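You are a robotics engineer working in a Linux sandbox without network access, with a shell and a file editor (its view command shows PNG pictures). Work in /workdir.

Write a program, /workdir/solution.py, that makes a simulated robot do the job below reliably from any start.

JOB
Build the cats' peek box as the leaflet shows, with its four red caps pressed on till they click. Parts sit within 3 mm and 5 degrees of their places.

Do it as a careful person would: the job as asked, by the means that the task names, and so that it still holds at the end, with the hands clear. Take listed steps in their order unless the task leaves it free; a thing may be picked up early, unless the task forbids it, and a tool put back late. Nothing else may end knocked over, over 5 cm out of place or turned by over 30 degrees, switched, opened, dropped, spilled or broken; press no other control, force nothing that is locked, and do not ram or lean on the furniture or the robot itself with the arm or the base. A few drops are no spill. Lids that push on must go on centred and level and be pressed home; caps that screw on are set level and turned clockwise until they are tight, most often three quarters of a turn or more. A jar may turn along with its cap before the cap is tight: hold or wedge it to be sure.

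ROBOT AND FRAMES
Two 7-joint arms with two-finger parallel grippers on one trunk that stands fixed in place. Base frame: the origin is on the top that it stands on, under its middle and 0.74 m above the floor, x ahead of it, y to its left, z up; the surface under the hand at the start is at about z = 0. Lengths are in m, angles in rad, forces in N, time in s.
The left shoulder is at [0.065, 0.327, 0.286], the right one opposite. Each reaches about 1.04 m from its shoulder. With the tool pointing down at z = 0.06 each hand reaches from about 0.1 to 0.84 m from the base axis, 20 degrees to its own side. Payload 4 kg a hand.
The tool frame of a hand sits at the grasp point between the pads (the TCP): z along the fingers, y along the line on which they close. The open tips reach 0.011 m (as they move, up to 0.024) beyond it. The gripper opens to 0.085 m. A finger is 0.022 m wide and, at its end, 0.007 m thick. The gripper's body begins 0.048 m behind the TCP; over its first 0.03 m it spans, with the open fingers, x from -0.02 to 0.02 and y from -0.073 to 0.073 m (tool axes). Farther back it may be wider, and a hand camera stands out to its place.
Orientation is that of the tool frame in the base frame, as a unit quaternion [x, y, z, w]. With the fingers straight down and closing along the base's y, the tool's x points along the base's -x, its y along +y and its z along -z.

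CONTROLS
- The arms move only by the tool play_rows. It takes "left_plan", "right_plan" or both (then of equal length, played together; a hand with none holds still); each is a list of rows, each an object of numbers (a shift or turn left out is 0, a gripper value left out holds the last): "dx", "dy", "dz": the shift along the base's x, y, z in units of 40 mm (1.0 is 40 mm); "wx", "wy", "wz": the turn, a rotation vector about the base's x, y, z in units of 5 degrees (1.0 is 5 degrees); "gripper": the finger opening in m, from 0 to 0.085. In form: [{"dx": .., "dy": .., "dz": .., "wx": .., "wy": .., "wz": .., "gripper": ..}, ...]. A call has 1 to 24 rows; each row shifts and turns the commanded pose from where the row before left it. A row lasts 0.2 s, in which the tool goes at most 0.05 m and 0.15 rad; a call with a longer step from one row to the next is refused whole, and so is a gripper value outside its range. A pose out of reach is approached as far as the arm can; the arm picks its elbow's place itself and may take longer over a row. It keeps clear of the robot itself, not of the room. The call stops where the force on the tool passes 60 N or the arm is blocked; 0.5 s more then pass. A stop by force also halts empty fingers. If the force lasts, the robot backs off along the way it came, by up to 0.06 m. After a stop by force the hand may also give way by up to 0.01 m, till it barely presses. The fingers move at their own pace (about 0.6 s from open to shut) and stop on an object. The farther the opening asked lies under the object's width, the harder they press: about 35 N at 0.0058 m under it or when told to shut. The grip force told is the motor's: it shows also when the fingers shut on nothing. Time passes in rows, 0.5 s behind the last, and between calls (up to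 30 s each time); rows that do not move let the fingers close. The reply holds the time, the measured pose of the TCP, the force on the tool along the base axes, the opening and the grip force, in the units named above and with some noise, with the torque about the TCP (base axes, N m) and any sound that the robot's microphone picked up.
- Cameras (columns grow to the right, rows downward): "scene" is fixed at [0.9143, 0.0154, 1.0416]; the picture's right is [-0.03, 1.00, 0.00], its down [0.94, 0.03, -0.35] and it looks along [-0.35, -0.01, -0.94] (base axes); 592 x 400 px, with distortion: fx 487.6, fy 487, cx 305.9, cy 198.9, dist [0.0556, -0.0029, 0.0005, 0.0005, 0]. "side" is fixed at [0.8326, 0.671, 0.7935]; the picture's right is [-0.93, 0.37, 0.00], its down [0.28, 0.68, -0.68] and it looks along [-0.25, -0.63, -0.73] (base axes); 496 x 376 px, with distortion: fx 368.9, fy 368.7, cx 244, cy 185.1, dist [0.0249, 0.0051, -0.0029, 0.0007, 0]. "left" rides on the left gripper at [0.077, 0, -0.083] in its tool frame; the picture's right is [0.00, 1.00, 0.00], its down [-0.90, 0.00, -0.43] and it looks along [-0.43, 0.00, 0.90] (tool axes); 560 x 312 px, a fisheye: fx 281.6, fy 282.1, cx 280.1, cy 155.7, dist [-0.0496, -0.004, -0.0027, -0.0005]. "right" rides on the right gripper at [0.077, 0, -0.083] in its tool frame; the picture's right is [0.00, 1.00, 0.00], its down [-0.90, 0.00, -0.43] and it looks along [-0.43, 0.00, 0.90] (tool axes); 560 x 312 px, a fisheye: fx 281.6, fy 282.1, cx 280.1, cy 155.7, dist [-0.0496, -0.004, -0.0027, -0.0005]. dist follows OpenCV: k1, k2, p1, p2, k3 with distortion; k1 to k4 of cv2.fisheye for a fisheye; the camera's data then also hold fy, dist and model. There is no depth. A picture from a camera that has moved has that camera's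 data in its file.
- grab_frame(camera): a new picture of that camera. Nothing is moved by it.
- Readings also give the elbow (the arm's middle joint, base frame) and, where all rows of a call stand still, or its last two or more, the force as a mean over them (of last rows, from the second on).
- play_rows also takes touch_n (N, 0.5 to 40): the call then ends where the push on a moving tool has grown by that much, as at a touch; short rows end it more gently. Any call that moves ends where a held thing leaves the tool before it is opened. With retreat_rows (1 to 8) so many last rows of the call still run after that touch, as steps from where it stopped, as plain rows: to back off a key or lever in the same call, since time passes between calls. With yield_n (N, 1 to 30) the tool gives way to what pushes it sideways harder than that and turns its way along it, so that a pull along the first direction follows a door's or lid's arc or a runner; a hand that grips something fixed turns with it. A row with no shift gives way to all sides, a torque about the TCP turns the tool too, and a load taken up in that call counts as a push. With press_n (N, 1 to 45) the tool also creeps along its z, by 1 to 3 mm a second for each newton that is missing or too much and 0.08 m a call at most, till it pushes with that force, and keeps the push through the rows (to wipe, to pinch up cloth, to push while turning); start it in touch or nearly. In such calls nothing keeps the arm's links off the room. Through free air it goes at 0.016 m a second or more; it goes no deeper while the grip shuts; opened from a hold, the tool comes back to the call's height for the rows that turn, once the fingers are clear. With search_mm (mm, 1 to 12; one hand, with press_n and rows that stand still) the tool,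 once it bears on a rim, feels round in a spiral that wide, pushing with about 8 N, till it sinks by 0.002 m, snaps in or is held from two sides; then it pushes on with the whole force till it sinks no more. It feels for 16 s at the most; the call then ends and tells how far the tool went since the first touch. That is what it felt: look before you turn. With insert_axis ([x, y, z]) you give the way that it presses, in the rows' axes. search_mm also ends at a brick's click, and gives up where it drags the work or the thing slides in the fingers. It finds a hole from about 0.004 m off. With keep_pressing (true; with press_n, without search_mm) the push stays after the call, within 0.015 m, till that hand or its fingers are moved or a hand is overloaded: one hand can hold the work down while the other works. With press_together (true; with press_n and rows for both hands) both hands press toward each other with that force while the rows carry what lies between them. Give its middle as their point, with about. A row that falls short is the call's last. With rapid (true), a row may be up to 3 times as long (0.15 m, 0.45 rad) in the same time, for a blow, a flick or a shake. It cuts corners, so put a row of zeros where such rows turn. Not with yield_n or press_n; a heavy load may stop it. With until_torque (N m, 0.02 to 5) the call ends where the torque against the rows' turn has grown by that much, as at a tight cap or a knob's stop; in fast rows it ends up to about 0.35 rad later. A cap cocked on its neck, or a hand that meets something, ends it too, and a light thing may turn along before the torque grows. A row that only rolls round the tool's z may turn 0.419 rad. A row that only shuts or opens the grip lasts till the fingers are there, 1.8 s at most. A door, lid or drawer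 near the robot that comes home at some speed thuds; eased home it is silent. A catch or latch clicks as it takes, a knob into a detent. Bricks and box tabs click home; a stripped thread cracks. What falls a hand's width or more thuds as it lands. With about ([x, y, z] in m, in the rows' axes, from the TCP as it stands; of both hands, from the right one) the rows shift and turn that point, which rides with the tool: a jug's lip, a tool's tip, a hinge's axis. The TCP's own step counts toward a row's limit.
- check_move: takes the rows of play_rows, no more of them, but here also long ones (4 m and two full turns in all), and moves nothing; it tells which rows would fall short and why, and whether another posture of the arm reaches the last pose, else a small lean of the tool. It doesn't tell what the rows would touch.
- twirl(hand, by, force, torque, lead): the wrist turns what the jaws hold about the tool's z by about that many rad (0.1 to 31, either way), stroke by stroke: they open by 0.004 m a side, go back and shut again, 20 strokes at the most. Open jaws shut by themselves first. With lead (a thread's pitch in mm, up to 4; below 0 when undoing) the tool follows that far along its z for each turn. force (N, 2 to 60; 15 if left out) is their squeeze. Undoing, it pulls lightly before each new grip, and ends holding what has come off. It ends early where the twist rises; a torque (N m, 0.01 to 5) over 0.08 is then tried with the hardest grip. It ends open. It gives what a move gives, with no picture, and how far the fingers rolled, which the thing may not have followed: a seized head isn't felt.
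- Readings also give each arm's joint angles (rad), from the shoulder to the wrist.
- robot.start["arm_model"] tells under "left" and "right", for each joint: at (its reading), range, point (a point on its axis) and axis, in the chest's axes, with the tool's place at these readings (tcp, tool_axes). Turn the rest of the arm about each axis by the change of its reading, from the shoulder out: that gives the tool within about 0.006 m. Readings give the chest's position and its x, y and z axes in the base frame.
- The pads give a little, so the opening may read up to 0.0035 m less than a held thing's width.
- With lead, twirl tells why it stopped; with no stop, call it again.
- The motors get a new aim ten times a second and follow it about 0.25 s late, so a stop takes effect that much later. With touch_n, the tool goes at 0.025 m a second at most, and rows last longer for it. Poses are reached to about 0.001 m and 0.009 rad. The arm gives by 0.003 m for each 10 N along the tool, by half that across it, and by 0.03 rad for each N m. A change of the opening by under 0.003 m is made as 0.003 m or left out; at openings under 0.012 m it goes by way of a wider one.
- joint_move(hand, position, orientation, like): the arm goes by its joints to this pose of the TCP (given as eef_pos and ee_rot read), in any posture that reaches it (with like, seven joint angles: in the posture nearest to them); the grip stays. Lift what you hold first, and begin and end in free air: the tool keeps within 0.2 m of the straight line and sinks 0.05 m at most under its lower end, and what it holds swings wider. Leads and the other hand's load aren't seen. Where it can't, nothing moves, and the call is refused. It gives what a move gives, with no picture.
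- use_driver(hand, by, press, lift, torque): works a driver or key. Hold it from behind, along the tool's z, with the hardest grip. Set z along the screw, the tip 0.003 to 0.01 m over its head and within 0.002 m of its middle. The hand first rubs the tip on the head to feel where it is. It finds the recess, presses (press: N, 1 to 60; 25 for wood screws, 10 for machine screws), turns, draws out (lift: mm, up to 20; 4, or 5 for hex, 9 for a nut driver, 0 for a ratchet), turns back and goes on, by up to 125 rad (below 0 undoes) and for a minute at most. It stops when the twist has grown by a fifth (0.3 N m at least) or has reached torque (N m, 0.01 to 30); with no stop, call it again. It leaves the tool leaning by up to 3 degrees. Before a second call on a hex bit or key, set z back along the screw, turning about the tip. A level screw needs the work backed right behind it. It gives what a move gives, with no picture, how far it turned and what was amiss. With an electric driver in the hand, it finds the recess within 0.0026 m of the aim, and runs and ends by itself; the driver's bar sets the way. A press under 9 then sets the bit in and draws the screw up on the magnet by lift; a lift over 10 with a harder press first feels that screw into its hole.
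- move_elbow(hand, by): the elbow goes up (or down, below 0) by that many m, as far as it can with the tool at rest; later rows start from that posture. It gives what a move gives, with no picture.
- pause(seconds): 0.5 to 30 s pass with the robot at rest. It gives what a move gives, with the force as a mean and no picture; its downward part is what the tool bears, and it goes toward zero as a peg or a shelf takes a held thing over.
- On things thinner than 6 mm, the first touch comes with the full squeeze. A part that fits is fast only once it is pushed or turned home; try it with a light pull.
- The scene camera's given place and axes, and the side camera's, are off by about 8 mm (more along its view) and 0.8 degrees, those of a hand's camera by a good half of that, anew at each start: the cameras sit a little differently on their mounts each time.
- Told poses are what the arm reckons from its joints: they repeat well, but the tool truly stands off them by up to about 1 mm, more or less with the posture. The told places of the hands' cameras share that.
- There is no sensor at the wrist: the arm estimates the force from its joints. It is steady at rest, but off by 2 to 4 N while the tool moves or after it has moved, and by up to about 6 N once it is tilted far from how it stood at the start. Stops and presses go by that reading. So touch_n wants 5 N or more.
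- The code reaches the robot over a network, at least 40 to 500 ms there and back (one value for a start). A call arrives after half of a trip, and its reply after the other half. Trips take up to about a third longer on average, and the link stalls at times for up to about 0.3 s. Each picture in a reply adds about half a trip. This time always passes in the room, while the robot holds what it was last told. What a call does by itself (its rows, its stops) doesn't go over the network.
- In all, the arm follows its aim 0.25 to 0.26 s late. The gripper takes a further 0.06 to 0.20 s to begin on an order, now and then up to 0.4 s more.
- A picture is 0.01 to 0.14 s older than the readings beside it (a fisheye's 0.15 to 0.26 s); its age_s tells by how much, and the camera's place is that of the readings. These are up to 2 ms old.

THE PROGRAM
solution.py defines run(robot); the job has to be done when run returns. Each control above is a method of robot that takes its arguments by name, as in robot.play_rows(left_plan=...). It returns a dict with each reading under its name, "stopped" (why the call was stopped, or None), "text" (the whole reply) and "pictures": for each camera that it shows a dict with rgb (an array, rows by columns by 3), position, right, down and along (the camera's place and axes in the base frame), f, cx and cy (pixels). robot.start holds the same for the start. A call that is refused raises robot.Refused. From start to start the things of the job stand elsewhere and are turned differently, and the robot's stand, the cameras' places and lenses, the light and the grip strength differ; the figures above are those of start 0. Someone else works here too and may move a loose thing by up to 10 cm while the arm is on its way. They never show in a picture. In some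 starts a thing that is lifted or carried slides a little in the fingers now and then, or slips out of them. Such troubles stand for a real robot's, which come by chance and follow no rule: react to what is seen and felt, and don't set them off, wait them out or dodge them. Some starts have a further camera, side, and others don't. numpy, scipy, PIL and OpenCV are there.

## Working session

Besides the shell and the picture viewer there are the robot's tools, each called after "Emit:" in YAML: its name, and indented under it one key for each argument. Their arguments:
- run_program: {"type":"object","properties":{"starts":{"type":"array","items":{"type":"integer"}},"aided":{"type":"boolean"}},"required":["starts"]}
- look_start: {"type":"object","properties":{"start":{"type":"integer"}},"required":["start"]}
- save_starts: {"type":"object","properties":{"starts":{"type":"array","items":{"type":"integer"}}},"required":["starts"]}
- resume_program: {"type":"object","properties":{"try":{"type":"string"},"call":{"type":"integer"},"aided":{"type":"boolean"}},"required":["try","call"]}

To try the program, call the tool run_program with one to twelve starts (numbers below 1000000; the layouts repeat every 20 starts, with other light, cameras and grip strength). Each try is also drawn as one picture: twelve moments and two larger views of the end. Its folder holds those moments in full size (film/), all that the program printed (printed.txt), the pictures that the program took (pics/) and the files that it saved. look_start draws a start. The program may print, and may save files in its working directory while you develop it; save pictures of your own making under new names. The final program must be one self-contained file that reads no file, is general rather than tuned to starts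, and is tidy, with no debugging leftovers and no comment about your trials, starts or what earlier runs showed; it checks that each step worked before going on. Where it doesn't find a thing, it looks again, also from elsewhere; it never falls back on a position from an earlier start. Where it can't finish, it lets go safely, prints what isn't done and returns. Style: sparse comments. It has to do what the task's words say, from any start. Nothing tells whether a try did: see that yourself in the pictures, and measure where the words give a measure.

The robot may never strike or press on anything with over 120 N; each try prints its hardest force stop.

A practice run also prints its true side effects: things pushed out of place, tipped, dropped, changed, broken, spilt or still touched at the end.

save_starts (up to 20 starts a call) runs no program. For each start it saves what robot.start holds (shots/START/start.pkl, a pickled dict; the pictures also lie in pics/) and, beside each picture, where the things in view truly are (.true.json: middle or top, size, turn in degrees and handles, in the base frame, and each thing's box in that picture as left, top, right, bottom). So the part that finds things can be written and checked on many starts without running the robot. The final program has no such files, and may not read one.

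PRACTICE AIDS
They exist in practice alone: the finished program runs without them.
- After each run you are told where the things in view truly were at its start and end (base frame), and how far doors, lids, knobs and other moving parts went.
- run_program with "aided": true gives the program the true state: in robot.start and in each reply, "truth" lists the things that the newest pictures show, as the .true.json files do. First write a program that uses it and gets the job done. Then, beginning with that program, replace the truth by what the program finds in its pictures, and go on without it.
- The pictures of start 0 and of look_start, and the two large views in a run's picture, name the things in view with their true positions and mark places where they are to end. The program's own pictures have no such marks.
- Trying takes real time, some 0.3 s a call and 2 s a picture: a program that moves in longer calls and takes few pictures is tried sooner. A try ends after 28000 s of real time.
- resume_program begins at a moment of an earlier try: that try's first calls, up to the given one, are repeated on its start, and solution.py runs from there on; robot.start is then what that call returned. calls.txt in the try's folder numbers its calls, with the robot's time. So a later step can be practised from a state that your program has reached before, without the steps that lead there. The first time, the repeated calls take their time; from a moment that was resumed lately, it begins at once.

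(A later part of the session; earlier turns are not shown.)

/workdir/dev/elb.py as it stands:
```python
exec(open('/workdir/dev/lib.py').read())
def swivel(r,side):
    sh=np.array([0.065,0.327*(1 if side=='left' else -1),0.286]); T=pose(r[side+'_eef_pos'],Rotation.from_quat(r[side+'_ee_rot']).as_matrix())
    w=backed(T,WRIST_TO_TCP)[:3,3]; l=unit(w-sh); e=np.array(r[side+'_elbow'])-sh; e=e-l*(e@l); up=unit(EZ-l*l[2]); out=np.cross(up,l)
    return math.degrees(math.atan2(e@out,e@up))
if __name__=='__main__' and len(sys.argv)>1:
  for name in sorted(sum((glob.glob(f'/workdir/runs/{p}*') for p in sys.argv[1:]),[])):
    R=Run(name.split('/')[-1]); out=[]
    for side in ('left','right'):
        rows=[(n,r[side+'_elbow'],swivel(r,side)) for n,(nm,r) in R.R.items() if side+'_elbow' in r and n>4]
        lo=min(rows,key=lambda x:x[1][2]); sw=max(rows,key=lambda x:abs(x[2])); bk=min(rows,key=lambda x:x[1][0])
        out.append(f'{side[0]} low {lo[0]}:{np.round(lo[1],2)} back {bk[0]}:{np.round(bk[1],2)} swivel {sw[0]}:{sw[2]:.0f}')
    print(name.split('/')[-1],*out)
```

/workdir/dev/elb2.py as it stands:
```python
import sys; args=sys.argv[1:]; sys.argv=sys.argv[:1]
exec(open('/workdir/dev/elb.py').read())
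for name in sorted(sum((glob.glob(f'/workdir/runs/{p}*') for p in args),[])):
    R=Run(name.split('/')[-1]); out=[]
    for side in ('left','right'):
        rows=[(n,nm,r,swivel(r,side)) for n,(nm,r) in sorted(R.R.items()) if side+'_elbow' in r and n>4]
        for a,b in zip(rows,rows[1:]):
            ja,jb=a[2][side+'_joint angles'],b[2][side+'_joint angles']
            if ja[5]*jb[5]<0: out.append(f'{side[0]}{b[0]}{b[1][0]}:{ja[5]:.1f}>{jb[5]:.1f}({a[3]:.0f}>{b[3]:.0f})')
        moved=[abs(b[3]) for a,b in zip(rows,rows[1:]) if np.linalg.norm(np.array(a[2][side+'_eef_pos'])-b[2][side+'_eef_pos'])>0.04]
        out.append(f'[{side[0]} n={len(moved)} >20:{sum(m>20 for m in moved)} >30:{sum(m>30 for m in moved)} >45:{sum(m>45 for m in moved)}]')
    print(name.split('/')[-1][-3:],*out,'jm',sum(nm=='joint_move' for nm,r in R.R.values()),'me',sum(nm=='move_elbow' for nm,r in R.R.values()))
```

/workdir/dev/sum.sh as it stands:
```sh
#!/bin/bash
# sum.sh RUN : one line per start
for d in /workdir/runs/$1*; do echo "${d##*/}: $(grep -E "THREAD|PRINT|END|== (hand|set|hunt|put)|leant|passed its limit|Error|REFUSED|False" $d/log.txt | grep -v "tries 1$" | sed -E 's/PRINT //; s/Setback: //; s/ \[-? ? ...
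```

```bash
cd /workdir; dev/sum.sh 043 30; python dev/elb.py 043; python dev/elb2.py 043
```

```text
043_start360: 538 THREAD short wall 58 tries 5|764 The peek box is built.|764 END cpu 303 MB 338|
043_start361: 248 == hand_over  #51|291 THREAD post 12 tries 2|305 == hand_over  #63|702 the cap is not to be made out in the hand|702 == set_down  #157|733 inspect cap False +3 0.11 -6 z[-0.01  0.    1.  ] yaw-120 true[-47|733 lost a cap|748 == hunt cap #170|824 == hand_over  #183|873 The peek box is built.|873 END cpu 311 MB 345|
043_start362: 80 == hunt cap #11|448 THREAD long wall 58 tries 2|557 THREAD short wall 58 tries 2|681 the cap is not where it was|704 inspect cap False +3 0.03 -12 z[-0. -0.  1.] yaw106 true[-38.9 -82|704 lost a cap|717 == hunt cap #163|871 The peek box is built.|871 END cpu 341 MB 345|
043_start363: 576 the cap is not where it was|606 inspect cap False +3 0.02 -13 z[ 0. -0.  1.] yaw60 true[18.  97.7 |606 lost a cap|620 == hunt cap #141|800 The peek box is built.|800 END cpu 276 MB 332|
043_start364: 283 == hand_over  #55|346 lost a long wall|359 == hunt long wall #74|402 lost a long wall|422 == hunt long wall #90|453 == hand_over  #97|516 == hand_over  #111|635 lost a short wall|649 == hunt short wall #148|718 THREAD short wall 58 tries 2|941 The peek box is built.|941 END cpu 314 MB 340|
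043_start365: 282 == hand_over  #57|378 THREAD long wall 58 tries 2|750 The peek box is built.|750 END cpu 259 MB 332|
043_start366: 258 the fingers missed the post|302 == hand_over  #60|382 the post does not go home|422 the post does not go home|470 the post does not go home|470 == set_down  #100|511 inspect post False +3 0.14 -4 z[ 0.   -0.01  1.  ] yaw-180 true[ -|511 lost a post|524 == hunt post #117|995 The peek box is built.|995 END cpu 360 MB 336|
043_start367: 724 The peek box is built.|724 END cpu 266 MB 337|
043_start368: 280 == hand_over  #55|739 The peek box is built.|739 END cpu 253 MB 332|
043_start369: 79 == hunt cap #11|131 lost a long divider|145 == hunt long divider #21|767 == hand_over  #164|818 The peek box is built.|818 END cpu 292 MB 341|
043_start360 l low 660:[0.39 0.16 0.49] back 605:[0.14 0.42 0.69] swivel 324:-27 r low 731:[ 0.37 -0.1   0.46] back 437:[ 0.12 -0.39  0.7 ] swivel 587:-38
043_start361 l low 265:[0.39 0.13 0.45] back 706:[0.03 0.35 0.71] swivel 608:37 r low 254:[ 0.37 -0.56  0.45] back 864:[ 0.08 -0.34  0.71] swivel 266:-44
043_start362 l low 837:[0.41 0.15 0.43] back 216:[0.13 0.44 0.69] swivel 627:-35 r low 159:[ 0.44 -0.25  0.43] back 416:[ 0.09 -0.34  0.71] swivel 820:35
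043_start363 l low 729:[0.29 0.02 0.45] back 701:[-0.09  0.3   0.68] swivel 730:-61 r low 694:[ 0.4  -0.16  0.45] back 373:[ 0.   -0.28  0.7 ] swivel 773:46
043_start364 l low 521:[0.35 0.58 0.45] back 845:[0.   0.29 0.7 ] swivel 472:83 r low 781:[ 0.38 -0.11  0.44] back 940:[ 0.11 -0.35  0.7 ] swivel 223:-37
043_start365 l low 495:[0.4  0.15 0.46] back 188:[0.14 0.42 0.69] swivel 624:43 r low 308:[ 0.42 -0.5   0.41] back 749:[ 0.11 -0.38  0.7 ] swivel 308:-51
043_start366 l low 930:[0.43 0.27 0.47] back 529:[0.11 0.36 0.7 ] swivel 80:-39 r low 353:[ 0.4  -0.11  0.41] back 576:[0.04 0.04 0.48] swivel 882:-61
043_start367 l low 655:[0.4 0.2 0.5] back 192:[0.   0.34 0.7 ] swivel 406:36 r low 100:[ 0.43 -0.29  0.48] back 371:[ 0.11 -0.34  0.7 ] swivel 513:-33
043_start368 l low 637:[0.4  0.18 0.49] back 255:[0.08 0.34 0.71] swivel 116:-28 r low 591:[ 0.32 -0.08  0.5 ] back 738:[ 0.07 -0.33  0.71] swivel 539:-39
043_start369 l low 769:[0.25 0.67 0.44] back 281:[-0.    0.33  0.7 ] swivel 769:37 r low 773:[ 0.46 -0.25  0.38] back 408:[ 0.02 -0.36  0.7 ] swivel 543:-45
360 [l n=66 >20:6 >30:0 >45:0] [r n=76 >20:8 >30:3 >45:0] jm 2 me 3
361 [l n=103 >20:13 >30:3 >45:0] [r n=82 >20:15 >30:3 >45:0] jm 2 me 8
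362 [l n=100 >20:9 >30:2 >45:0] [r n=77 >20:7 >30:4 >45:0] jm 2 me 5
363 [l n=72 >20:18 >30:6 >45:1] [r n=90 >20:3 >30:2 >45:2] jm 2 me 4
364 l455p:0.7>-0.8(1>38) l471p:-0.6>1.3(13>80) [l n=111 >20:18 >30:9 >45:4] [r n=83 >20:12 >30:5 >45:0] jm 2 me 10
365 [l n=69 >20:15 >30:3 >45:0] [r n=71 >20:15 >30:8 >45:1] jm 2 me 8
366 [l n=111 >20:18 >30:1 >45:0] r164p:0.2>-0.5(-24>-11) r168j:-0.8>1.2(-7>-3) r476p:0.6>-0.2(-12>-46) r479p:-0.1>0.0(-29>-28) [r n=101 >20:29 >30:11 >45:2] jm 3 me 15
367 [l n=63 >20:11 >30:1 >45:0] [r n=74 >20:14 >30:1 >45:0] jm 2 me 2
368 [l n=72 >20:13 >30:0 >45:0] [r n=71 >20:7 >30:0 >45:0] jm 2 me 3
369 [l n=85 >20:12 >30:4 >45:0] [r n=81 >20:11 >30:2 >45:0] jm 2 me 4
```

```bash
cd /workdir; awk -F'[][ ]' '$2>=250 && $2<=480' runs/043_start366/log.txt | cut -c1-215 | grep -v "sits.*True" | head -120
```

```text
[255 584] take right err [ 0.39 -0.09 -0.38 -0.22  0.16  0.19] true[  5.7 -40.6  -0.6] yaw-173.0 tilt90
[258 588]    width 0.034 0.0 [0.5, 2.3, -2.6]
[258 588] PRINT Setback: the fingers missed the post
[258 588] == review  #49
[271 615] register 0.78 [ 0.1 -0.1 -0.1  0.1]
[271 615] == add post #54
[281 638] cand post [((0.56), [696, -401, 14])] #55
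[295 676] inspect post True +7 0.53 13 [ 701 -442   14] z[-0.12  0.99 -0.  ] yaw-173 true[  2.2 -14.5  -0.5] yaw-173.0 tilt90 #56
[295 676] cand post [((0.67), [644, -371, 13]), ((0.67), [644, -371, 13]), ((0.67), [644, -371, 13])] #57
[295 676] inspect post True +0 0.67 36 [ 639 -329   13] z[ 0.14 -0.99  0.  ] yaw-172 true[ 0.6  0.6 -0.3] yaw-172.0 tilt90 #58
[295 676] PLAN post 3.83 [ 639 -329   13] z[ 0.14 -0.99  0.  ] yaw-172 seat [-97. -67.   5.] right [  0 -20  28] z[ 0.  1. -0.] yaw-90 left [ 0  0 66] z[ 0.  0. -1.] yaw-0 lean 0 0 cpu 0.9 #59
[300 701] take right err [-0.17 -0.69 -0.43  0.01 -0.13 -0.26] true[ 0.3  0.8 -0.7] yaw-172.0 tilt90
[301 702]    width 0.026 31.7 [0.3, 1.7, -0.1]
[302 704] == hand_over  #60
[312 730] gauge [0.65 0.73 0.58] inhand [ 0.  -0.  -0.2 -0.1  0.1  0.3] floor [0. 0. 0. 0.] obs [0.1 0.5 0.8] err  #61
[315 735] gauge [0.63 0.73 0.59] inhand [-0.  -0.1 -0.2 -0.2  0.1  0.3] floor [0. 0. 0. 0.] obs [0.3 0.6 1. ] err  #62
[316 740] take left err [ 1.44  1.15  0.17  0.28 -0.17 -0.11] true[-0.1  0.7 -0.6] yaw0.0 tilt47
[317 742]    width 0.026 31.6 [-0.2, 3.2, 2.3]
[330 775] gauge [0.8  0.73 0.77] inhand [ 0.6 -0.  -0.2 -0.   0.  -0.1] floor [-0.3  0.1 -0.3  0. ] obs [-0.8 -0.   0.5] err [ 0.5 -0.3 29.7 -0.3 -0.2  0.1] #63
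[331 778]       lower 20.5 [0. 0.] [ 0.2 -0.4 20.2 -0.3 -0.2 -0.3] [-1.6, -0.1, 3.8]
[333 778] gauge [0.81 0.67 0.77] inhand [ 0.6 -0.1 -0.2  0.   0.  -0.2] floor [ 0.1 -0.2 -0.1 -0.1] obs [-0.8 -0.2  0.4] err [ 0.  -0.2 20.3 -0.3 -0.2 -0.1] #64
[334 782]       lower 17.5 [0. 0.] [ 0.4  0.1 18.   0.4  0.1 -0.1] [-0.5, 0.6, 2.8]
[335 784]       lower 14.0 [0. 0.] [ 0.3 -0.3 13.7 -0.3 -0.2 -0.1] [0.1, -0.1, 2.7]
[336 786]       lower 4.5 [0. 0.] [-0.6 -0.1  4.7  0.   0.3  0.1] [0.0, -1.1, 3.5]
[338 786] gauge [0.76 0.67 0.77] inhand [ 0.5  0.  -0.1 -0.  -0.  -0.2] floor [-0.3  0.2  0.2 -0.1] obs [-0.3  0.1  0.5] err [-0.5 -0.2  4.4  0.1  0.3  0.2] #65
[338 786] THREAD post 12 tries 1
[339 791]     play_rows stopped in row 4 (left hand): touch
[339 791]       lower -1.8 [0. 0.] [ 0.1 -0.2  0.5 -0.1 -0.1  0.3] [-0.9, -0.5, 4.5]
[341 791] gauge [0.78 0.68 0.77] inhand [ 0.6  0.  -0.1 -0.   0.1 -0.3] floor [-0.1  0.2 -0.  -0. ] obs [-0.1  0.1  0.6] err [ 0.2 -0.5  0.5 -0.1 -0.2  0.4] #66
[345 796] register 0.77 [0.2 0.  0.1 0.1]
[345 796] == add post #68
[345 796] PLAN post 2.41 [ 701 -442   14] z[-0.12  0.99 -0.  ] yaw-173 seat [-97.  67.   5.] right [ 0 14 70] z[ 0.   -0.71 -0.71] yaw90 lean 45 45 cpu 0.1 #69
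[346 801]     move_elbow {'hand': 'right', 'by': 0.043208807160473595} [0.2599, -0.2789, 0.652]
[352 814] take right err [ 0.12 -0.19 -0.55  0.18 -0.12  0.23] true[  2.2 -14.3  -0.5] yaw-173.0 tilt90
[353 816]    width 0.026 31.7 [-1.4, -0.7, -1.9]
[355 821]     move_elbow {'hand': 'right', 'by': 0.040388571040677945} [0.4142, -0.1721, 0.449]
[365 846] gauge [0.72 0.56 0.78] inhand [ 6.6  0.2  7.5  0.  -0.   0.4] floor [-0.3 -0.2  0.2  0.3] obs [-1.   0.3 -1.3] err [ 2.   0.6 19.  -0.3  0.4 -1. ] #70
[366 849]       lower 20.5 [0. 0.] [-0.1  0.7 20.9  0.1  0.2  0. ] [0.6, 0.2, -3.4]
[368 849] gauge [0.69 0.64 0.78] inhand [ 6.4  0.2  7.4  0.  -0.1  0.3] floor [-0.1  0.  -0.1 -0. ] obs [-0.8  0.2 -1.3] err [-0.   0.8 21.1  0.3  0.2  0.1] #71
[369 853]       lower 17.5 [0. 0.] [ 0.5  0.1 17.2  0.3 -0.4  0.1] [0.5, 0.7, -2.3]
[370 855]       lower 14.0 [0. 0.] [-0.2 -0.8 14.2 -0.2  0.2  0.1] [0.6, 1.1, -2.0]
[371 857]       lower 4.5 [0. 0.] [-0.6 -0.3  3.8 -0.2  0.2  0.1] [0.3, 0.2, -1.7]
[373 857] gauge [0.74 0.59 0.76] inhand [ 6.3  0.2  7.6 -0.  -0.1  0.3] floor [-0.4  0.2  0.1 -0.2] obs [-0.8  0.4 -1.4] err [-0.6 -0.1  3.6 -0.2  0.3  0.3] #72
[373 857] THREAD post 12 tries 1
[374 861]     play_rows stopped in row 3 (right hand): touch
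[374 861]       lower -1.8 [0. 0.] [-0.   0.6  3.2  0.2 -0.1  0.3] [0.1, 0.0, -1.4]
[376 861] gauge [0.74 0.61 0.76] inhand [ 6.3  0.3  7.6 -0.1 -0.1  0.3] floor [ 0.  -0.2 -0.1  0. ] obs [-0.6  0.6 -1.1] err [-0.1  0.7  3.3  0.2 -0.1  0.4] #73
[377 866]       lower -3.0 [0. 0.] [ 0.2  1.   3.2  0.1 -0.1  0. ] [-1.8, 0.0, 5.2]
[379 866] gauge [0.74 0.61 0.77] inhand [ 6.4  0.3  7.5 -0.2 -0.1  0.2] floor [-0.  -0.   0.1 -0. ] obs [-0.5  0.6 -1. ] err [ 0.1  0.9  3.3  0.1 -0.   0.1] #74
[380 870]       lower -4.8 [0. 0.] [ 0.9  2.5  3.1  0.7 -0.1  0.2] [-2.8, -0.8, 14.4]
[382 870] gauge [0.69 0.61 0.76] inhand [ 6.7  0.5  7.  -0.3  0.2  0.4] floor [ 0.3  0.3 -0.  -0.1] obs [-0.6  0.9 -1.3] err [0.3 1.7 3.4 0.5 0.  0.2] #75
[382 870] PRINT Setback: the post does not go home
[382 870]       lift [3.45 3.47]
[383 874] == review  #76
[399 908] register 0.79 [ 1.2 -0.3 -0.1 -0. ]
[405 920] gauge [0.72 0.65 0.78] inhand [ 6.7  0.5  6.9 -0.3  0.1  0.4] floor [-0.7  0.   0.1  0.1] obs [-1.2 -0.2 -1.7] err [ 1.6 -0.4 29.2  0.   0.2 -0.3] #82
[406 924]       lower 20.5 [0. 0.] [-0.4 -0.1 20.2  0.   0.2 -0.3] [-1.1, 1.8, -1.3]
[408 924] gauge [0.71 0.63 0.76] inhand [ 6.9  0.5  6.9 -0.3  0.2  0.3] floor [-0.1  0.2 -0.1  0. ] obs [-1.3 -0.3 -1.7] err [-0.3 -0.5 20.1 -0.1  0.2 -0.2] #83
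[409 928]       lower 17.5 [0. 0.] [-0.1  0.  17.8 -0.1  0.1  0.3] [-0.9, 2.3, -2.2]
[410 929]       lower 14.0 [0. 0.] [ 0.1  0.5 13.1  0.1 -0.2 -0.1] [-0.4, 0.8, -3.0]
[411 932]       lower 4.5 [0. 0.] [ 0.5 -0.6  5.5  0.1 -0.3  0. ] [0.4, 0.6, -1.8]
[413 932] gauge [0.75 0.64 0.75] inhand [ 6.9  0.6  6.7 -0.4  0.1  0.3] floor [-0.3  0.2  0.1 -0.1] obs [-1.2 -0.3 -2.1] err [ 0.6 -0.8  5.5  0.1 -0.2  0.3] #84
[413 932] THREAD post 12 tries 1
[414 936]     play_rows stopped in row 5 (right hand): touch
[414 936]       lower -1.8 [0. 0.] [ 0.8 -0.5  3.1  0.2 -0.2  0.2] [-0.3, 0.5, -1.2]
[416 936] gauge [0.74 0.63 0.75] inhand [ 6.8  0.6  6.8 -0.5  0.2  0.3] floor [-0.1 -0.  -0.1 -0. ] obs [-1.3 -0.3 -2.1] err [ 0.9 -0.3  3.2  0.2 -0.2  0.2] #85
[417 941]       lower -3.0 [0. 0.] [ 1.   1.   3.4  0.3 -0.3  0.2] [-1.3, -1.7, 5.7]
[419 941] gauge [0.73 0.61 0.75] inhand [ 7.   0.6  6.6 -0.5  0.5  0.3] floor [ 0.2  0.2  0.1 -0. ] obs [-1.2 -0.5 -2. ] err [ 0.8  0.6  3.2  0.  -0.3  0.2] #86
[420 945]       lower -4.8 [0. 0.] [ 1.1  1.6  3.2  0.6 -0.  -0.3] [-2.0, -2.5, 14.0]
[422 945] gauge [0.73 0.63 0.75] inhand [ 7.3  0.7  6.2 -0.5  0.7  0.3] floor [ 0.  -0.  -0.1 -0. ] obs [-1.4 -0.2 -2.1] err [ 1.   1.1  3.3  0.3 -0.  -0.3] #87
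[422 945] PRINT Setback: the post does not go home
[422 945]       lift [3.36 3.34]
[423 950] == review  #88
[447 989] register 0.76 [ 1.2 -0.3 -0.1 -0. ]
[453 1000] gauge [0.71 0.69 0.76] inhand [ 7.3  0.4  6.3 -0.5  0.9  0. ] floor [-0.6  0.   0.2  0.2] obs [-1.  -0.2 -1.5] err [ 1.  -0.5 28.7 -0.3 -0.1 -0.2] #94
[454 1003]       lower 20.5 [0. 0.] [-0.   0.5 20.3  0.2 -0.3  0.3] [-0.8, 1.6, -2.2]
[456 1003] gauge [0.67 0.63 0.76] inhand [ 7.2  0.4  6.4 -0.4  1.   0. ] floor [-0.   0.2  0.   0. ] obs [-0.9 -0.3 -1.5] err [ 0.1  0.4 20.2  0.1 -0.3  0.2] #95
[457 1008]       lower 17.5 [0. 0.] [ 0.4 -0.1 18.  -0.3  0.3 -0.2] [-1.8, 1.8, -1.7]
[458 1009]       lower 14.0 [0. 0.] [-0.5  0.4 13.7  0.2  0.3  0.3] [-0.9, 1.6, -2.5]
[459 1012]       lower 4.5 [0. 0.] [-0.6  0.   4.8  0.1 -0.2 -0.2] [0.7, 1.8, -2.9]
[461 1012] gauge [0.76 0.64 0.75] inhand [ 7.4  0.4  6.1 -0.5  1.   0. ] floor [-0.5  0.1 -0.1 -0.1] obs [-1.1 -0.5 -1.7] err [-0.3 -0.4  4.8 -0.1 -0.1 -0.1] #96
[461 1012] THREAD post 12 tries 1
[462 1016]     play_rows stopped in row 4 (right hand): touch
[462 1016]       lower -1.8 [0. 0.] [ 0.   0.1  3.2 -0.1 -0.1 -0.1] [0.1, 1.6, -2.0]
[464 1016] gauge [0.75 0.65 0.75] inhand [ 7.4  0.4  6.1 -0.5  1.2 -0.1] floor [-0.3  0.1 -0.1 -0. ] obs [-1.1 -0.6 -2. ] err [ 0.2  0.1  3.4 -0.2 -0.1  0. ] #97
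[465 1020]       lower -3.0 [0. 0.] [ 0.5  0.4  3.4  0.2 -0.   0.1] [-1.8, -0.7, 5.1]
[467 1020] gauge [0.72 0.68 0.74] inhand [ 7.5  0.5  6.1 -0.6  1.3 -0. ] floor [ 0.3 -0.   0.1 -0. ] obs [-1.1 -0.5 -1.8] err [0.2 0.4 3.3 0.  0.  0.2] #98
[468 1025]       lower -4.8 [0. 0.] [ 0.9  2.7  2.9  0.7 -0.2  0.1] [-2.3, -1.5, 13.4]
[470 1025] gauge [0.71 0.63 0.74] inhand [ 8.   0.8  5.2 -0.6  1.7  0.2] floor [ 0.1 -0.1  0.2 -0. ] obs [-1.2 -0.2 -1.8] err [ 0.4  1.9  3.1  0.3 -0.   0.1] #99
[470 1025] PRINT Setback: the post does not go home
[470 1025] == set_down  #100
[470 1025] PLAN post 0.11 [350 270   0] z[-0. -0.  1.] yaw180 seat [-97.  67.   5.] left [-2  0 65] z[ 0.26  0.   -0.97] yaw180 lean 15 15 cpu 0.2 #101
[471 1030]     move_elbow {'hand': 'right', 'by': 0.026848721339099657} [0.3851, -0.177, 0.5057]
[477 1050]     move_elbow {'hand': 'right', 'by': 0.08454924309747447} [0.356, -0.175, 0.542]
[480 1056]     play_rows stopped in row 8 (right hand): touch
```

```bash
cd /workdir && wc -l src/*.py && cat src/i_job.py
```

```text
   197 src/a_geom.py
   166 src/b_shapes.py
   251 src/c_vision.py
   223 src/d_search.py
   197 src/e_arm.py
   237 src/f_room.py
   245 src/g_find.py
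   243 src/h_plan.py
   469 src/i_job.py
  2228 total


# ---------------------------------------------------------------- handling

DITHERS = np.array([(0, 0), (0, 0.6), (0, -0.6), (0.7, 0), (-0.7, 0), (0.8, 0.8), (-0.8, -0.8), (-0.8, 0.8),
                    (0.8, -0.8), (0, 1.4), (0, -1.4), (1.6, 0), (-1.6, 0)]) * MM
FREE_SPOTS = np.array(list(itertools.product(np.arange(-0.23, 0.1, 0.025), np.arange(-0.47, 0.34, 0.025))))


class Handler(Planner):
    """Takes parts, passes them from hand to hand, and puts them down."""

    def opening(self, part, tool, width):
        """The opening that leaves the fingers most room on both of their sides."""
        obstacles, way = self.obstacles(part), np.array([backed(tool, by) for by in (0.002, 0.015, 0.03)])

        def closeness(w):
            outside = [gripper(w).pick([i, i + 1]).at(way).gap(obstacles).min() for i in range(0, 10, 2)]
            return np.exp(-np.array([(w - width) / 2, *outside]) / 0.002).sum()

        in_holes = part.shape in PANELS and abs(tool[:3, 1] @ part.local[:3, 0]) > 0.9
        slacks = np.array([13, 11, 8] if in_holes else [26, 21, 17, 14, 11, 8]) * MM
        return min(np.minimum(width + slacks, WIDE_OPEN), key=closeness)

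    def pick(self, part, arm, g):
        G, width = (column[g] for column in grasps(part.shape)[:2])
        opening = self.opening(part, part.local @ G, width)
        self.travel(arm, backed(part.local @ G, STAND_OFF), opening)
        view, scene, before = self.snap(arm), self.standing(part), part.local
        fit([view], [part], {part: sigma(2, 2, 0.5, 0.3, 0.3, 1.5)}, scene)
        share, seen = support([view], part, scene)
        if share < 0.4 and seen > 15:
            part.local = before
            raise Setback(f'the {part.shape.name} is not where it was')
        # To catch a flat panel by its edges, the tips have to graze the ground as they shut.
        goal = backed(part.local @ G, -1.7 * MM * (part.shape in PANELS and width > 0.02))
        stopped = arm.slide(backed(goal, 0.025), touch_n=8)
        if not stopped:
            stopped = arm.steer(goal, 0.005, rest=1, touch_n=7)
        if min(apart(arm.at(), T)[0] for T in (goal, part.local @ G)) > 0.003:
            arm.slide(backed(arm.aim, STAND_OFF))
            raise Setback(f'the fingers could not get round the {part.shape.name}')
        if stopped:
            arm.slide(backed(arm.aim, 0.5 * MM))
        self.take(arm, part, G, width, opening)
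        arm.origin = part.at(self.tools())
        up = arm.origin[:3, 2] * np.sign(arm.origin[2, 2])
        self.check(arm, arm.slide(shifted(arm.aim, 0.018 * (up if up[2] > 0.9 else EZ)), 0.006, touch_n=15))

    def take(self, arm, part, G, width, opening):
        arm.set_grip(0)
        if not arm.holds(width, 0.0035):
            arm.set_grip(opening)
            arm.slide(backed(arm.aim, STAND_OFF))
            raise Setback(f'the fingers missed the {part.shape.name}')
        arm.held, arm.origin, arm.grip = part, None, arm.width()
        off_aim = offset(inv(arm.at()) @ part.at(self.tools()), inv(G))
        part.parent, part.local = arm.side, nudged(inv(G), off_aim * (1, 0, 1, 0, 1, 0))

    def release(self, arm):
        part, arm.held = arm.held.loosen(self.tools()), None
        if part.shape is LONG_DIVIDER and arm.grip < 0.008:
            # Nothing holds it upright yet: its rocking has to die down between barely open fingers.
            arm.play([], 0.008, rest=44)
        arm.set_grip(self.opening(part, arm.at(), arm.grip))
        arm.slide(backed(arm.aim, STAND_OFF), 0.017, rest=2)

    def hand_over(self, part, meeting, taker, g):
        giver = self.other(taker)
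        G, width = (column[g] for column in grasps(part.shape)[:2])
        self.park(taker)
        self.travel(giver, meeting @ inv(part.local))
        self.travel(taker, backed(part.at(self.tools()) @ G, 0.09), width + 0.018)
        for by in (0.04, 0):
            view = self.snap(taker)
            self.gauge(giver, [self.snap(giver), view])
            goal = view.told @ view.mount.local @ inv(view.eye()) @ part.at(self.tools()) @ G
            stopped = taker.steer(backed(goal, by), 0.005, rest=2, touch_n=8)
            if stopped or not giver.holds(giver.grip):
                taker.slide(backed(taker.aim, 0.08))
                self.check(giver, stopped)
        self.take(taker, part, G, width, width + 0.018)
        giver.held = None
        giver.set_grip(giver.grip + 0.018)
        giver.slide(backed(giver.aim, 0.09), 0.02)
        self.park(giver)
        self.check(taker)

    def gauge(self, arm, views, box=False):
        """Measures how a part sits in a hand, and with box where that stands, both as this hand reckons."""
        part, scene = arm.held, self.standing()
        firm = sigma(1, 0.3, 0.7, 0.3, 0.3, 0.3) * np.repeat([1, 1 if part.shape in (POST, *PANELS) else 3], 3)
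        slack = firm + sigma(2, 0, 3, 0, 3, 0)
        free = {view: ARM_ERROR for view in views if view.side != arm.side}
        stayed = Thing(part.shape, part.local, arm.side)
        if not box:
            fit(views, [stayed], free, self.things, (5, 4, 3, 2.2, 1.6, 1.2))
        elif self.register(views, hand=arm.side) < 0.45:
            raise Setback('the box is not as it was')
        fit(views, [stayed], {stayed: firm}, scene, (1.6, 1.2, 1, 0.8))
        moved = [Thing(part.shape, T, arm.side) for T in slides(views, part, scene)]
        for trial in moved:
            fit(views, [trial], {trial: slack}, scene, (2, 1.6, 1.2, 1, 0.8))
        best = max([stayed, *moved], key=lambda trial: support(views, trial, scene)[0] + 0.04 * (trial is stayed))
        if best is not stayed:
            part.local = best.local
        free[part] = firm if best is stayed else slack
        if box:
            free[self.floor] = BOX_AT_REST
        fit(views, [part, *self.built() * box], free, self.things, (1.4, 1.1, 0.9, 0.8))
        if support(views, part, scene)[0] < 0.48:
            raise BadHold(f'the {part.shape.name} is not to be made out in the hand')

    def shove(self, part, arm, start, push):
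        """Pushes a part that the fingers can't get round to where they can; it has to be found anew then."""
        self.travel(arm, shifted(start, STAND_OFF * EZ), 0)
        arm.slide(shifted(start, 0.02 * EZ), touch_n=8)
        if arm.steer(start, 0.004, rest=1, touch_n=6):
            arm.slide(shifted(arm.aim, MM * EZ))
        arm.slide(shifted(arm.aim, push), 0.005, rest=1, touch_n=9)
        back = shifted(arm.aim, -0.003 * unit(push))
        arm.play(paced(arm.aim, [back, shifted(back, STAND_OFF * EZ)], 0.015), rest=1)
        arm.set_grip(0.045)
        self.things.remove(part)
        raise Lost(part.shape, part.centre() + push / 2)

    def put_back(self, arm):
        """Lets go of a held part where the hand picked it up, if it still goes there."""
        for aside in () if arm.origin is None else DITHERS[:3]:
            goal = arm.origin @ inv(arm.held.local) @ pose(np.r_[aside, 0])
            self.travel(arm, shifted(goal, 0.025 * EZ))
            arm.steer(goal, 0.003, rest=1, touch_n=6)
            self.check(arm)
            if apart(arm.at(), goal)[0] < 0.004:
                return self.release(arm)

    def set_down(self, arm):
        """Lowers what a hand holds on to free ground, and lets go of it there."""
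        self.check(arm)
        part = arm.held
        tools = np.array([pose(spot, turn(EZ, yaw) @ arm.aim[:3, :3])
                          for spot in self.from_mat(FREE_SPOTS) for yaw in (-90, 0, 90)])
        points = apply(tools, self.bulk(arm).dotted(0.025))
        tools[:, 2, 3] += (Relief(self.obstacles(), CLEARANCE).at(points) - points[..., 2]).max(1)
        beside = Relief(self.obstacles(), 0.055).at(apply(tools @ part.local, part.shape.filling))
        within_reach = arm.posture(np.array([tool_pose(spot * (1, 1, 0)) for spot in tools[:, :3, 3]]))[0] > 0.36
        cost = (arm.strain(tools) + 50 * tools[:, 2, 3] - 5 * within_reach + 3 * (beside > MAT_TOP + 2 * MM).mean(1)
                + np.linalg.norm(tools[:, :3, 3] - arm.aim[:3, 3], axis=1)
                + 50 * self.astray(apply(tools @ part.local, part.shape.marks)).max(1))
        for _ in range(40):
            best = tools[cost.argmin()]
            if self.retrievable(part.shape, best @ part.local):
                break
            cost += 10 * (np.linalg.norm(tools - best, axis=(1, 2)) < 0.06)
        options = [(c, arm, shifted(tool, CLEARANCE * EZ)) for c, tool in zip(cost, tools) if c < np.inf]
        self.travel_to_any(options, f'put the {part.shape.name} down')
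        self.let_down(arm, arm.aim[2, 3] - CLEARANCE - 0.02)

    def let_down(self, arm, lowest_z):
        arm.slide(shifted(arm.aim, (lowest_z - arm.aim[2, 3]) * EZ), 0.003, touch_n=6)
        self.release(arm)


# ---------------------------------------------------------------- fitting a part

class Fitting:
    """Brings a held part down on to its seat, watched by both hands' cameras."""

    def __init__(self, job, arm, seat):
        self.job, self.arm, self.part, self.seat = job, arm, arm.held, seat
        self.cameras, self.gates = [arm], np.array(GATES[self.part.shape]) * MM
        self.hover, self.aside, self.dithers = self.gates[0] + 0.018, np.zeros(2), itertools.cycle(DITHERS)

    def place(self):
        return self.job.floor.at() @ self.seat

    def goal(self, height):
        return shifted(self.place() @ pose(np.r_[self.aside, 0]), height * EZ) @ inv(self.part.local)

    def heights(self):
        """How high each corner of the part is over its place."""
        marks = self.part.shape.marks
        return (apply(self.part.at(self.job.tools()), marks) - apply(self.place(), marks))[:, 2]

    def measure(self):
        self.job.check(self.arm)
        self.job.gauge(self.arm, [self.job.snap(arm) for arm in self.cameras], box=True)

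    def lower(self, height, step, force=6):
        stopped = self.arm.steer(self.goal(height), step, rest=2, touch_n=force)
        self.job.check(self.arm)
        return stopped

    def lift(self, height):
        rise = max(height - self.heights().min(), 0)
        self.job.check(self.arm, self.arm.slide(shifted(self.arm.aim, rise * EZ), 0.005))

    def carry_out(self, reviewed):
        job, arm, shape = self.job, self.arm, self.part.shape
        self.cameras, self.aside = [arm], np.zeros(2)
        job.travel(arm, self.goal(self.hover))
        views = [job.snap(arm)]
        # The lid is watched at one of the pins that it has to pass.
        watched = [Thing(CAP, job.floor.at() @ seat) for seat in SEATS[CAP]] if shape is LID else [self.part]
        with contextlib.suppress(Setback):
            views.append(job.look_at(watched, 0.17 + shape.radius / 3, views, [job.other(arm)], self.hover))
            self.cameras.append(job.other(arm))
        job.check(arm)
        job.gauge(arm, views, box=True)
        if not reviewed:
            job.check_box(views)
        self.lower(self.gates[0] + 0.009, 0.005)
        self.measure()
        for gate in self.gates:
            self.thread(gate)
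        if shape is not CAP:
            self.send_home()

    def thread(self, gate):
        """Passes a height where the part has to thread in; where it catches, lifts it out and aims anew."""
        stages = np.arange(gate - 0.007, 0.004, -0.014) if gate == self.gates[-1] else []
        for _ in range(5):
            for over, step in ((0.006, 0.004), (0.0025, 0.003)):
                if self.heights().mean() > gate + over + MM:
                    self.lower(gate + over, step)
            if all(self.sinks(height, gate) for height in [max(gate - 0.007, -MM), *stages[1:]]):
                return
            heights = self.heights()
            self.aside = next(self.dithers)
            if np.ptp(heights) > 0.002:
                self.aside = self.aside - 0.5 * MM * unit((heights - heights.mean()) @ self.part.shape.marks[:, :2])
            self.lift(gate + 0.006)
            self.measure()
        raise Setback(f'the {self.part.shape.name} does not go in')

    def sinks(self, height, gate):
        """Lowers the part, and tells whether all of it came along."""
        cap = self.part.shape is CAP
        self.lower(height, 0.002 if height > gate - 0.01 else 0.004, 11 if self.part.shape in (CAP, POST) else 6)
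        self.measure()
        height = max(height, 0)
        return self.heights().max() < (gate - 1.4 * MM if cap else height + min(0.45 * (gate - height), 3.2 * MM))

    def send_home(self):
        for force in (6, 10, 16):
            if self.heights().max() > 0.0012:
                self.lower(-0.0003 * force, 0.003, force)
                self.measure()
            if np.ptp(self.heights()) > 0.006:
                break
        if self.heights().mean() > 0.003:
            raise Setback(f'the {self.part.shape.name} does not go home')


# ---------------------------------------------------------------- the job

PATIENCE = 20


class Job(Handler):
    def __init__(self, robot):
        super().__init__(robot)
        self.surveyed, self.known, self.pushes, self.stalls = False, set(), 0, 0

    def undone(self):
        return [shape for shape in SEATS if self.open_seats(shape)]

    def unpressed(self):
        return [t for t in self.built() if t.shape is CAP and t not in self.clicked]

    def progress(self):
        return len(self.built()) + len(self.clicked)

    def build(self):
        """Takes step after step, till the box is done or too many have come to nothing."""
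        best, lost, doubtful = 0, [], False
        while (self.undone() or self.unpressed()) and self.stalls < PATIENCE:
            before = self.progress()
            try:
                if not self.surveyed:
                    self.survey()
                    self.surveyed = True
                for arm in self.arms:
                    if arm.held:
                        self.set_down(arm)
                if doubtful:
                    self.take_stock(lost)
                doubtful = False
                while lost:
                    loss = lost.pop()
                    self.hunt(loss.shape, loss.near)
                if self.unpressed():
                    self.press(self.unpressed()[0])
                else:
                    self.add(self.undone()[0])
            except (Setback, ValueError, IndexError) as setback:
                print('Setback:', setback)
                lost, doubtful = lost + [setback] * isinstance(setback, Lost), True
            self.stalls += self.progress() <= before
            if self.progress() > best:
                best, self.stalls = self.progress(), 0
                # What the lid will shut in is looked over once more before it goes on.
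                doubtful |= self.undone()[:1] == [LID]

    def take_stock(self, lost):
        """Looks over the box and what lies loose on it, adding to lost what is gone."""
        self.known.clear()
        self.review()
        views = []
        for part in reversed(self.strays()):
            try:
                self.found_seated(part, views)
            except Lost as loss:
                lost.append(loss)

    def strays(self):
        """The loose parts that lie in, on or against the box."""
        return [t for shape in SEATS for t in self.loose(shape)
                if self.over_box(apply(t.local, shape.hull.dotted(0.02))).any()]

    def hindrances(self, shape):
        """What has to come off the box before a shape goes on: strays, and later parts against its open seats."""
        steps = list(SEATS)
        seats = Boxes.join(shape.hull.at(self.floor.at() @ seat) for seat in self.open_seats(shape))
        later = [t for t in self.built() if t.shape in steps[steps.index(shape) + 1:]]
        found = [t for t in later if t.shape.hull.at(t.at()).gap(seats) < 2 * MM]
        return sorted(found + [t for t in self.strays() if t.shape is not shape], key=lambda t: steps.index(t.shape))

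    def found_seated(self, part, views):
        """Looks at a loose part closely, and tells if it sits in its place after all."""
        if not self.inspect(part, views):
            self.things.remove(part)
            raise Lost(part.shape, part.centre())
        self.known.add(part)
        seats = [(misfit(part.shape, part.local, self.floor.at() @ seat), seat) for seat in self.open_seats(part.shape)]
        gap, seat = min(seats, key=lambda option: option[0])
        if SEATED < gap < 4 * SEATED:
            self.register(views[-3:])
            gap = misfit(part.shape, part.local, self.floor.at() @ seat)
        if gap <= SEATED:
            part.parent, part.local = self.floor, seat
        return gap <= SEATED

    def add(self, shape):
        """Fits one more part of a shape; a part of another that lies in the way is first taken off the box."""
        if not self.loose(shape):
            self.hunt(shape)
        if not self.loose(shape):
            self.stalls += 3
            raise Setback(f'no {shape.name} is to be found')
        views, strays = [], self.strays()
        for part in strays + self.loose(shape):
            if part not in self.known and self.found_seated(part, views):
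                return
        in_the_way = [t.loosen() for t in self.hindrances(shape)[-1:]]
        plan = self.plan(in_the_way or strays or self.loose(shape), [] if in_the_way else self.open_seats(shape))
        if plan.holds:
            self.pushes = 0
        else:
            plan = self.make_room(plan.part)
        part, (arm, g), clicks = plan.part, plan.holds[0], self.clicks
        with self.attempt(arm, part.local @ grasps(part.shape)[0][g]):
            self.pick(part, arm, g)
            if plan.seat is None:
                raise BadHold(f'the {part.shape.name} has to be laid down and taken anew')
            if plan.meeting is not None:
                self.hand_over(part, plan.meeting, *plan.holds[1])
        arm = plan.holds[-1][0]
        with self.attempt(arm, self.floor.at() @ plan.seat @ inv(part.local)):
            self.fit_in(arm, plan.seat)
        self.release(arm)
        if self.clicks > clicks:
            self.clicked.add(part)
        self.confirm(part, plan.seat)

    def make_room(self, part):
        """Pushes a part that can't be taken; if that is no use, plans to take the last one fitted off the box again."""
        fitted = [t for shape in SEATS for t in self.built() if t.shape is shape]
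        walled_in = fitted and part in self.strays() and self.open_seats(LID)
        way = None if walled_in and self.pushes >= 3 else self.plan_shove(part)
        if way:
            self.pushes += 1
            self.shove(part, *way)
        if walled_in:
            last = min((t for t in fitted if t.shape is fitted[-1].shape), key=lambda t: apart(t.at(), part.local)[0])
            plan = self.plan([last.loosen()], [])
            if plan.holds:
                return plan
        raise Setback(f'there is no way to get at the {part.shape.name}')

    def fit_in(self, arm, seat):
        """Seats a held part; after a setback the box is looked over, and if it is whole the part is tried again."""
        fitting, count = Fitting(self, arm, seat), len(self.built())
        for tries_left in (2, 1, 0):
            try:
                return fitting.carry_out(reviewed=tries_left < 2)
            except Setback as setback:
                if isinstance(setback, (Lost, BadHold)) or not tries_left:
                    raise
                print('Setback:', setback)
            fitting.lift(fitting.hover)
            self.review()
            if len(self.built()) < count:
                self.put_back(arm)
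                raise Setback('the box has come apart')

    @contextlib.contextmanager
    def attempt(self, arm, tool):
        """Notes a hand's pose where it leads to a setback, so that the next plan prefers another."""
        try:
            yield
        except Setback as setback:
            if not isinstance(setback, Lost):
                arm.failures.append(tool)
            raise

    def confirm(self, part, seat):
        views = [self.snap(arm) for arm in self.arms]
        part.parent, part.local = self.floor, seat
        self.register(views, part)
        if not self.sits(part, views):
            self.known.discard(part.loosen())
        self.check_box(views)

    def press(self, cap):
        """Presses a cap home with the shut fingertips, harder if no click is heard."""
        crown = apply(cap.at(), CAP_HEIGHT * EZ[None])[0]
        tools = np.array([tool_pose(crown + tip_reach(0) * EZ, yaw) for yaw in range(0, 360, 30)])
        options = [(strain + np.linalg.norm(offset(T, arm.aim) * (3, 3, 3, 0.3, 0.3, 0.3)), arm, T)
                   for arm in self.arms for strain, T in zip(arm.strain(shifted(tools, 0.03 * EZ)), tools)]
        _, arm, goal = min(options, key=lambda option: option[0])
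        self.travel(arm, shifted(goal, 0.025 * EZ), 0)
        clicks = self.clicks
        arm.steer(shifted(goal, -0.003 * EZ), 0.002, touch_n=6)
        on_pin = bool(-0.0025 < arm.at()[2, 3] - goal[2, 3] < 0.008)
        for force in (25, 45) * on_pin:
            if self.clicks == clicks:
                arm.play([], rest=10, press_n=force, insert_axis=[0, 0, -1])
        if on_pin and self.clicks == clicks:
            arm.slide(shifted(arm.at(), -0.017 * EZ), 0.0015, rest=3)
        home = self.clicks > clicks or on_pin and arm.at()[2, 3] < goal[2, 3] + 0.8 * MM
        arm.slide(shifted(arm.aim, STAND_OFF * EZ), 0.01, rest=2)
        arm.set_grip(0.045)
        if not home:
            raise Setback('a cap did not click')
        self.clicked.add(cap)

    def leave(self):
        """Puts down what is still held, takes the hands clear and tells what is not done."""
        for arm in self.arms:
            with contextlib.suppress(Setback):
                if arm.held:
                    self.set_down(arm)
            with contextlib.suppress(Setback):
                if arm.held:
                    self.let_down(arm, 0)
                self.park(arm)
        left = [f'{len(self.open_seats(shape))} x {shape.name} to fit' for shape in self.undone()]
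        left += ['a cap to press home'] * len(self.unpressed())
        print('Not done: ' + ', '.join(left) if left else 'The peek box is built.')


def run(robot):
    job = Job(robot)
    try:
        job.build()
    except Exception as error:
        print('Stopped:', repr(error))
    job.leave()
```

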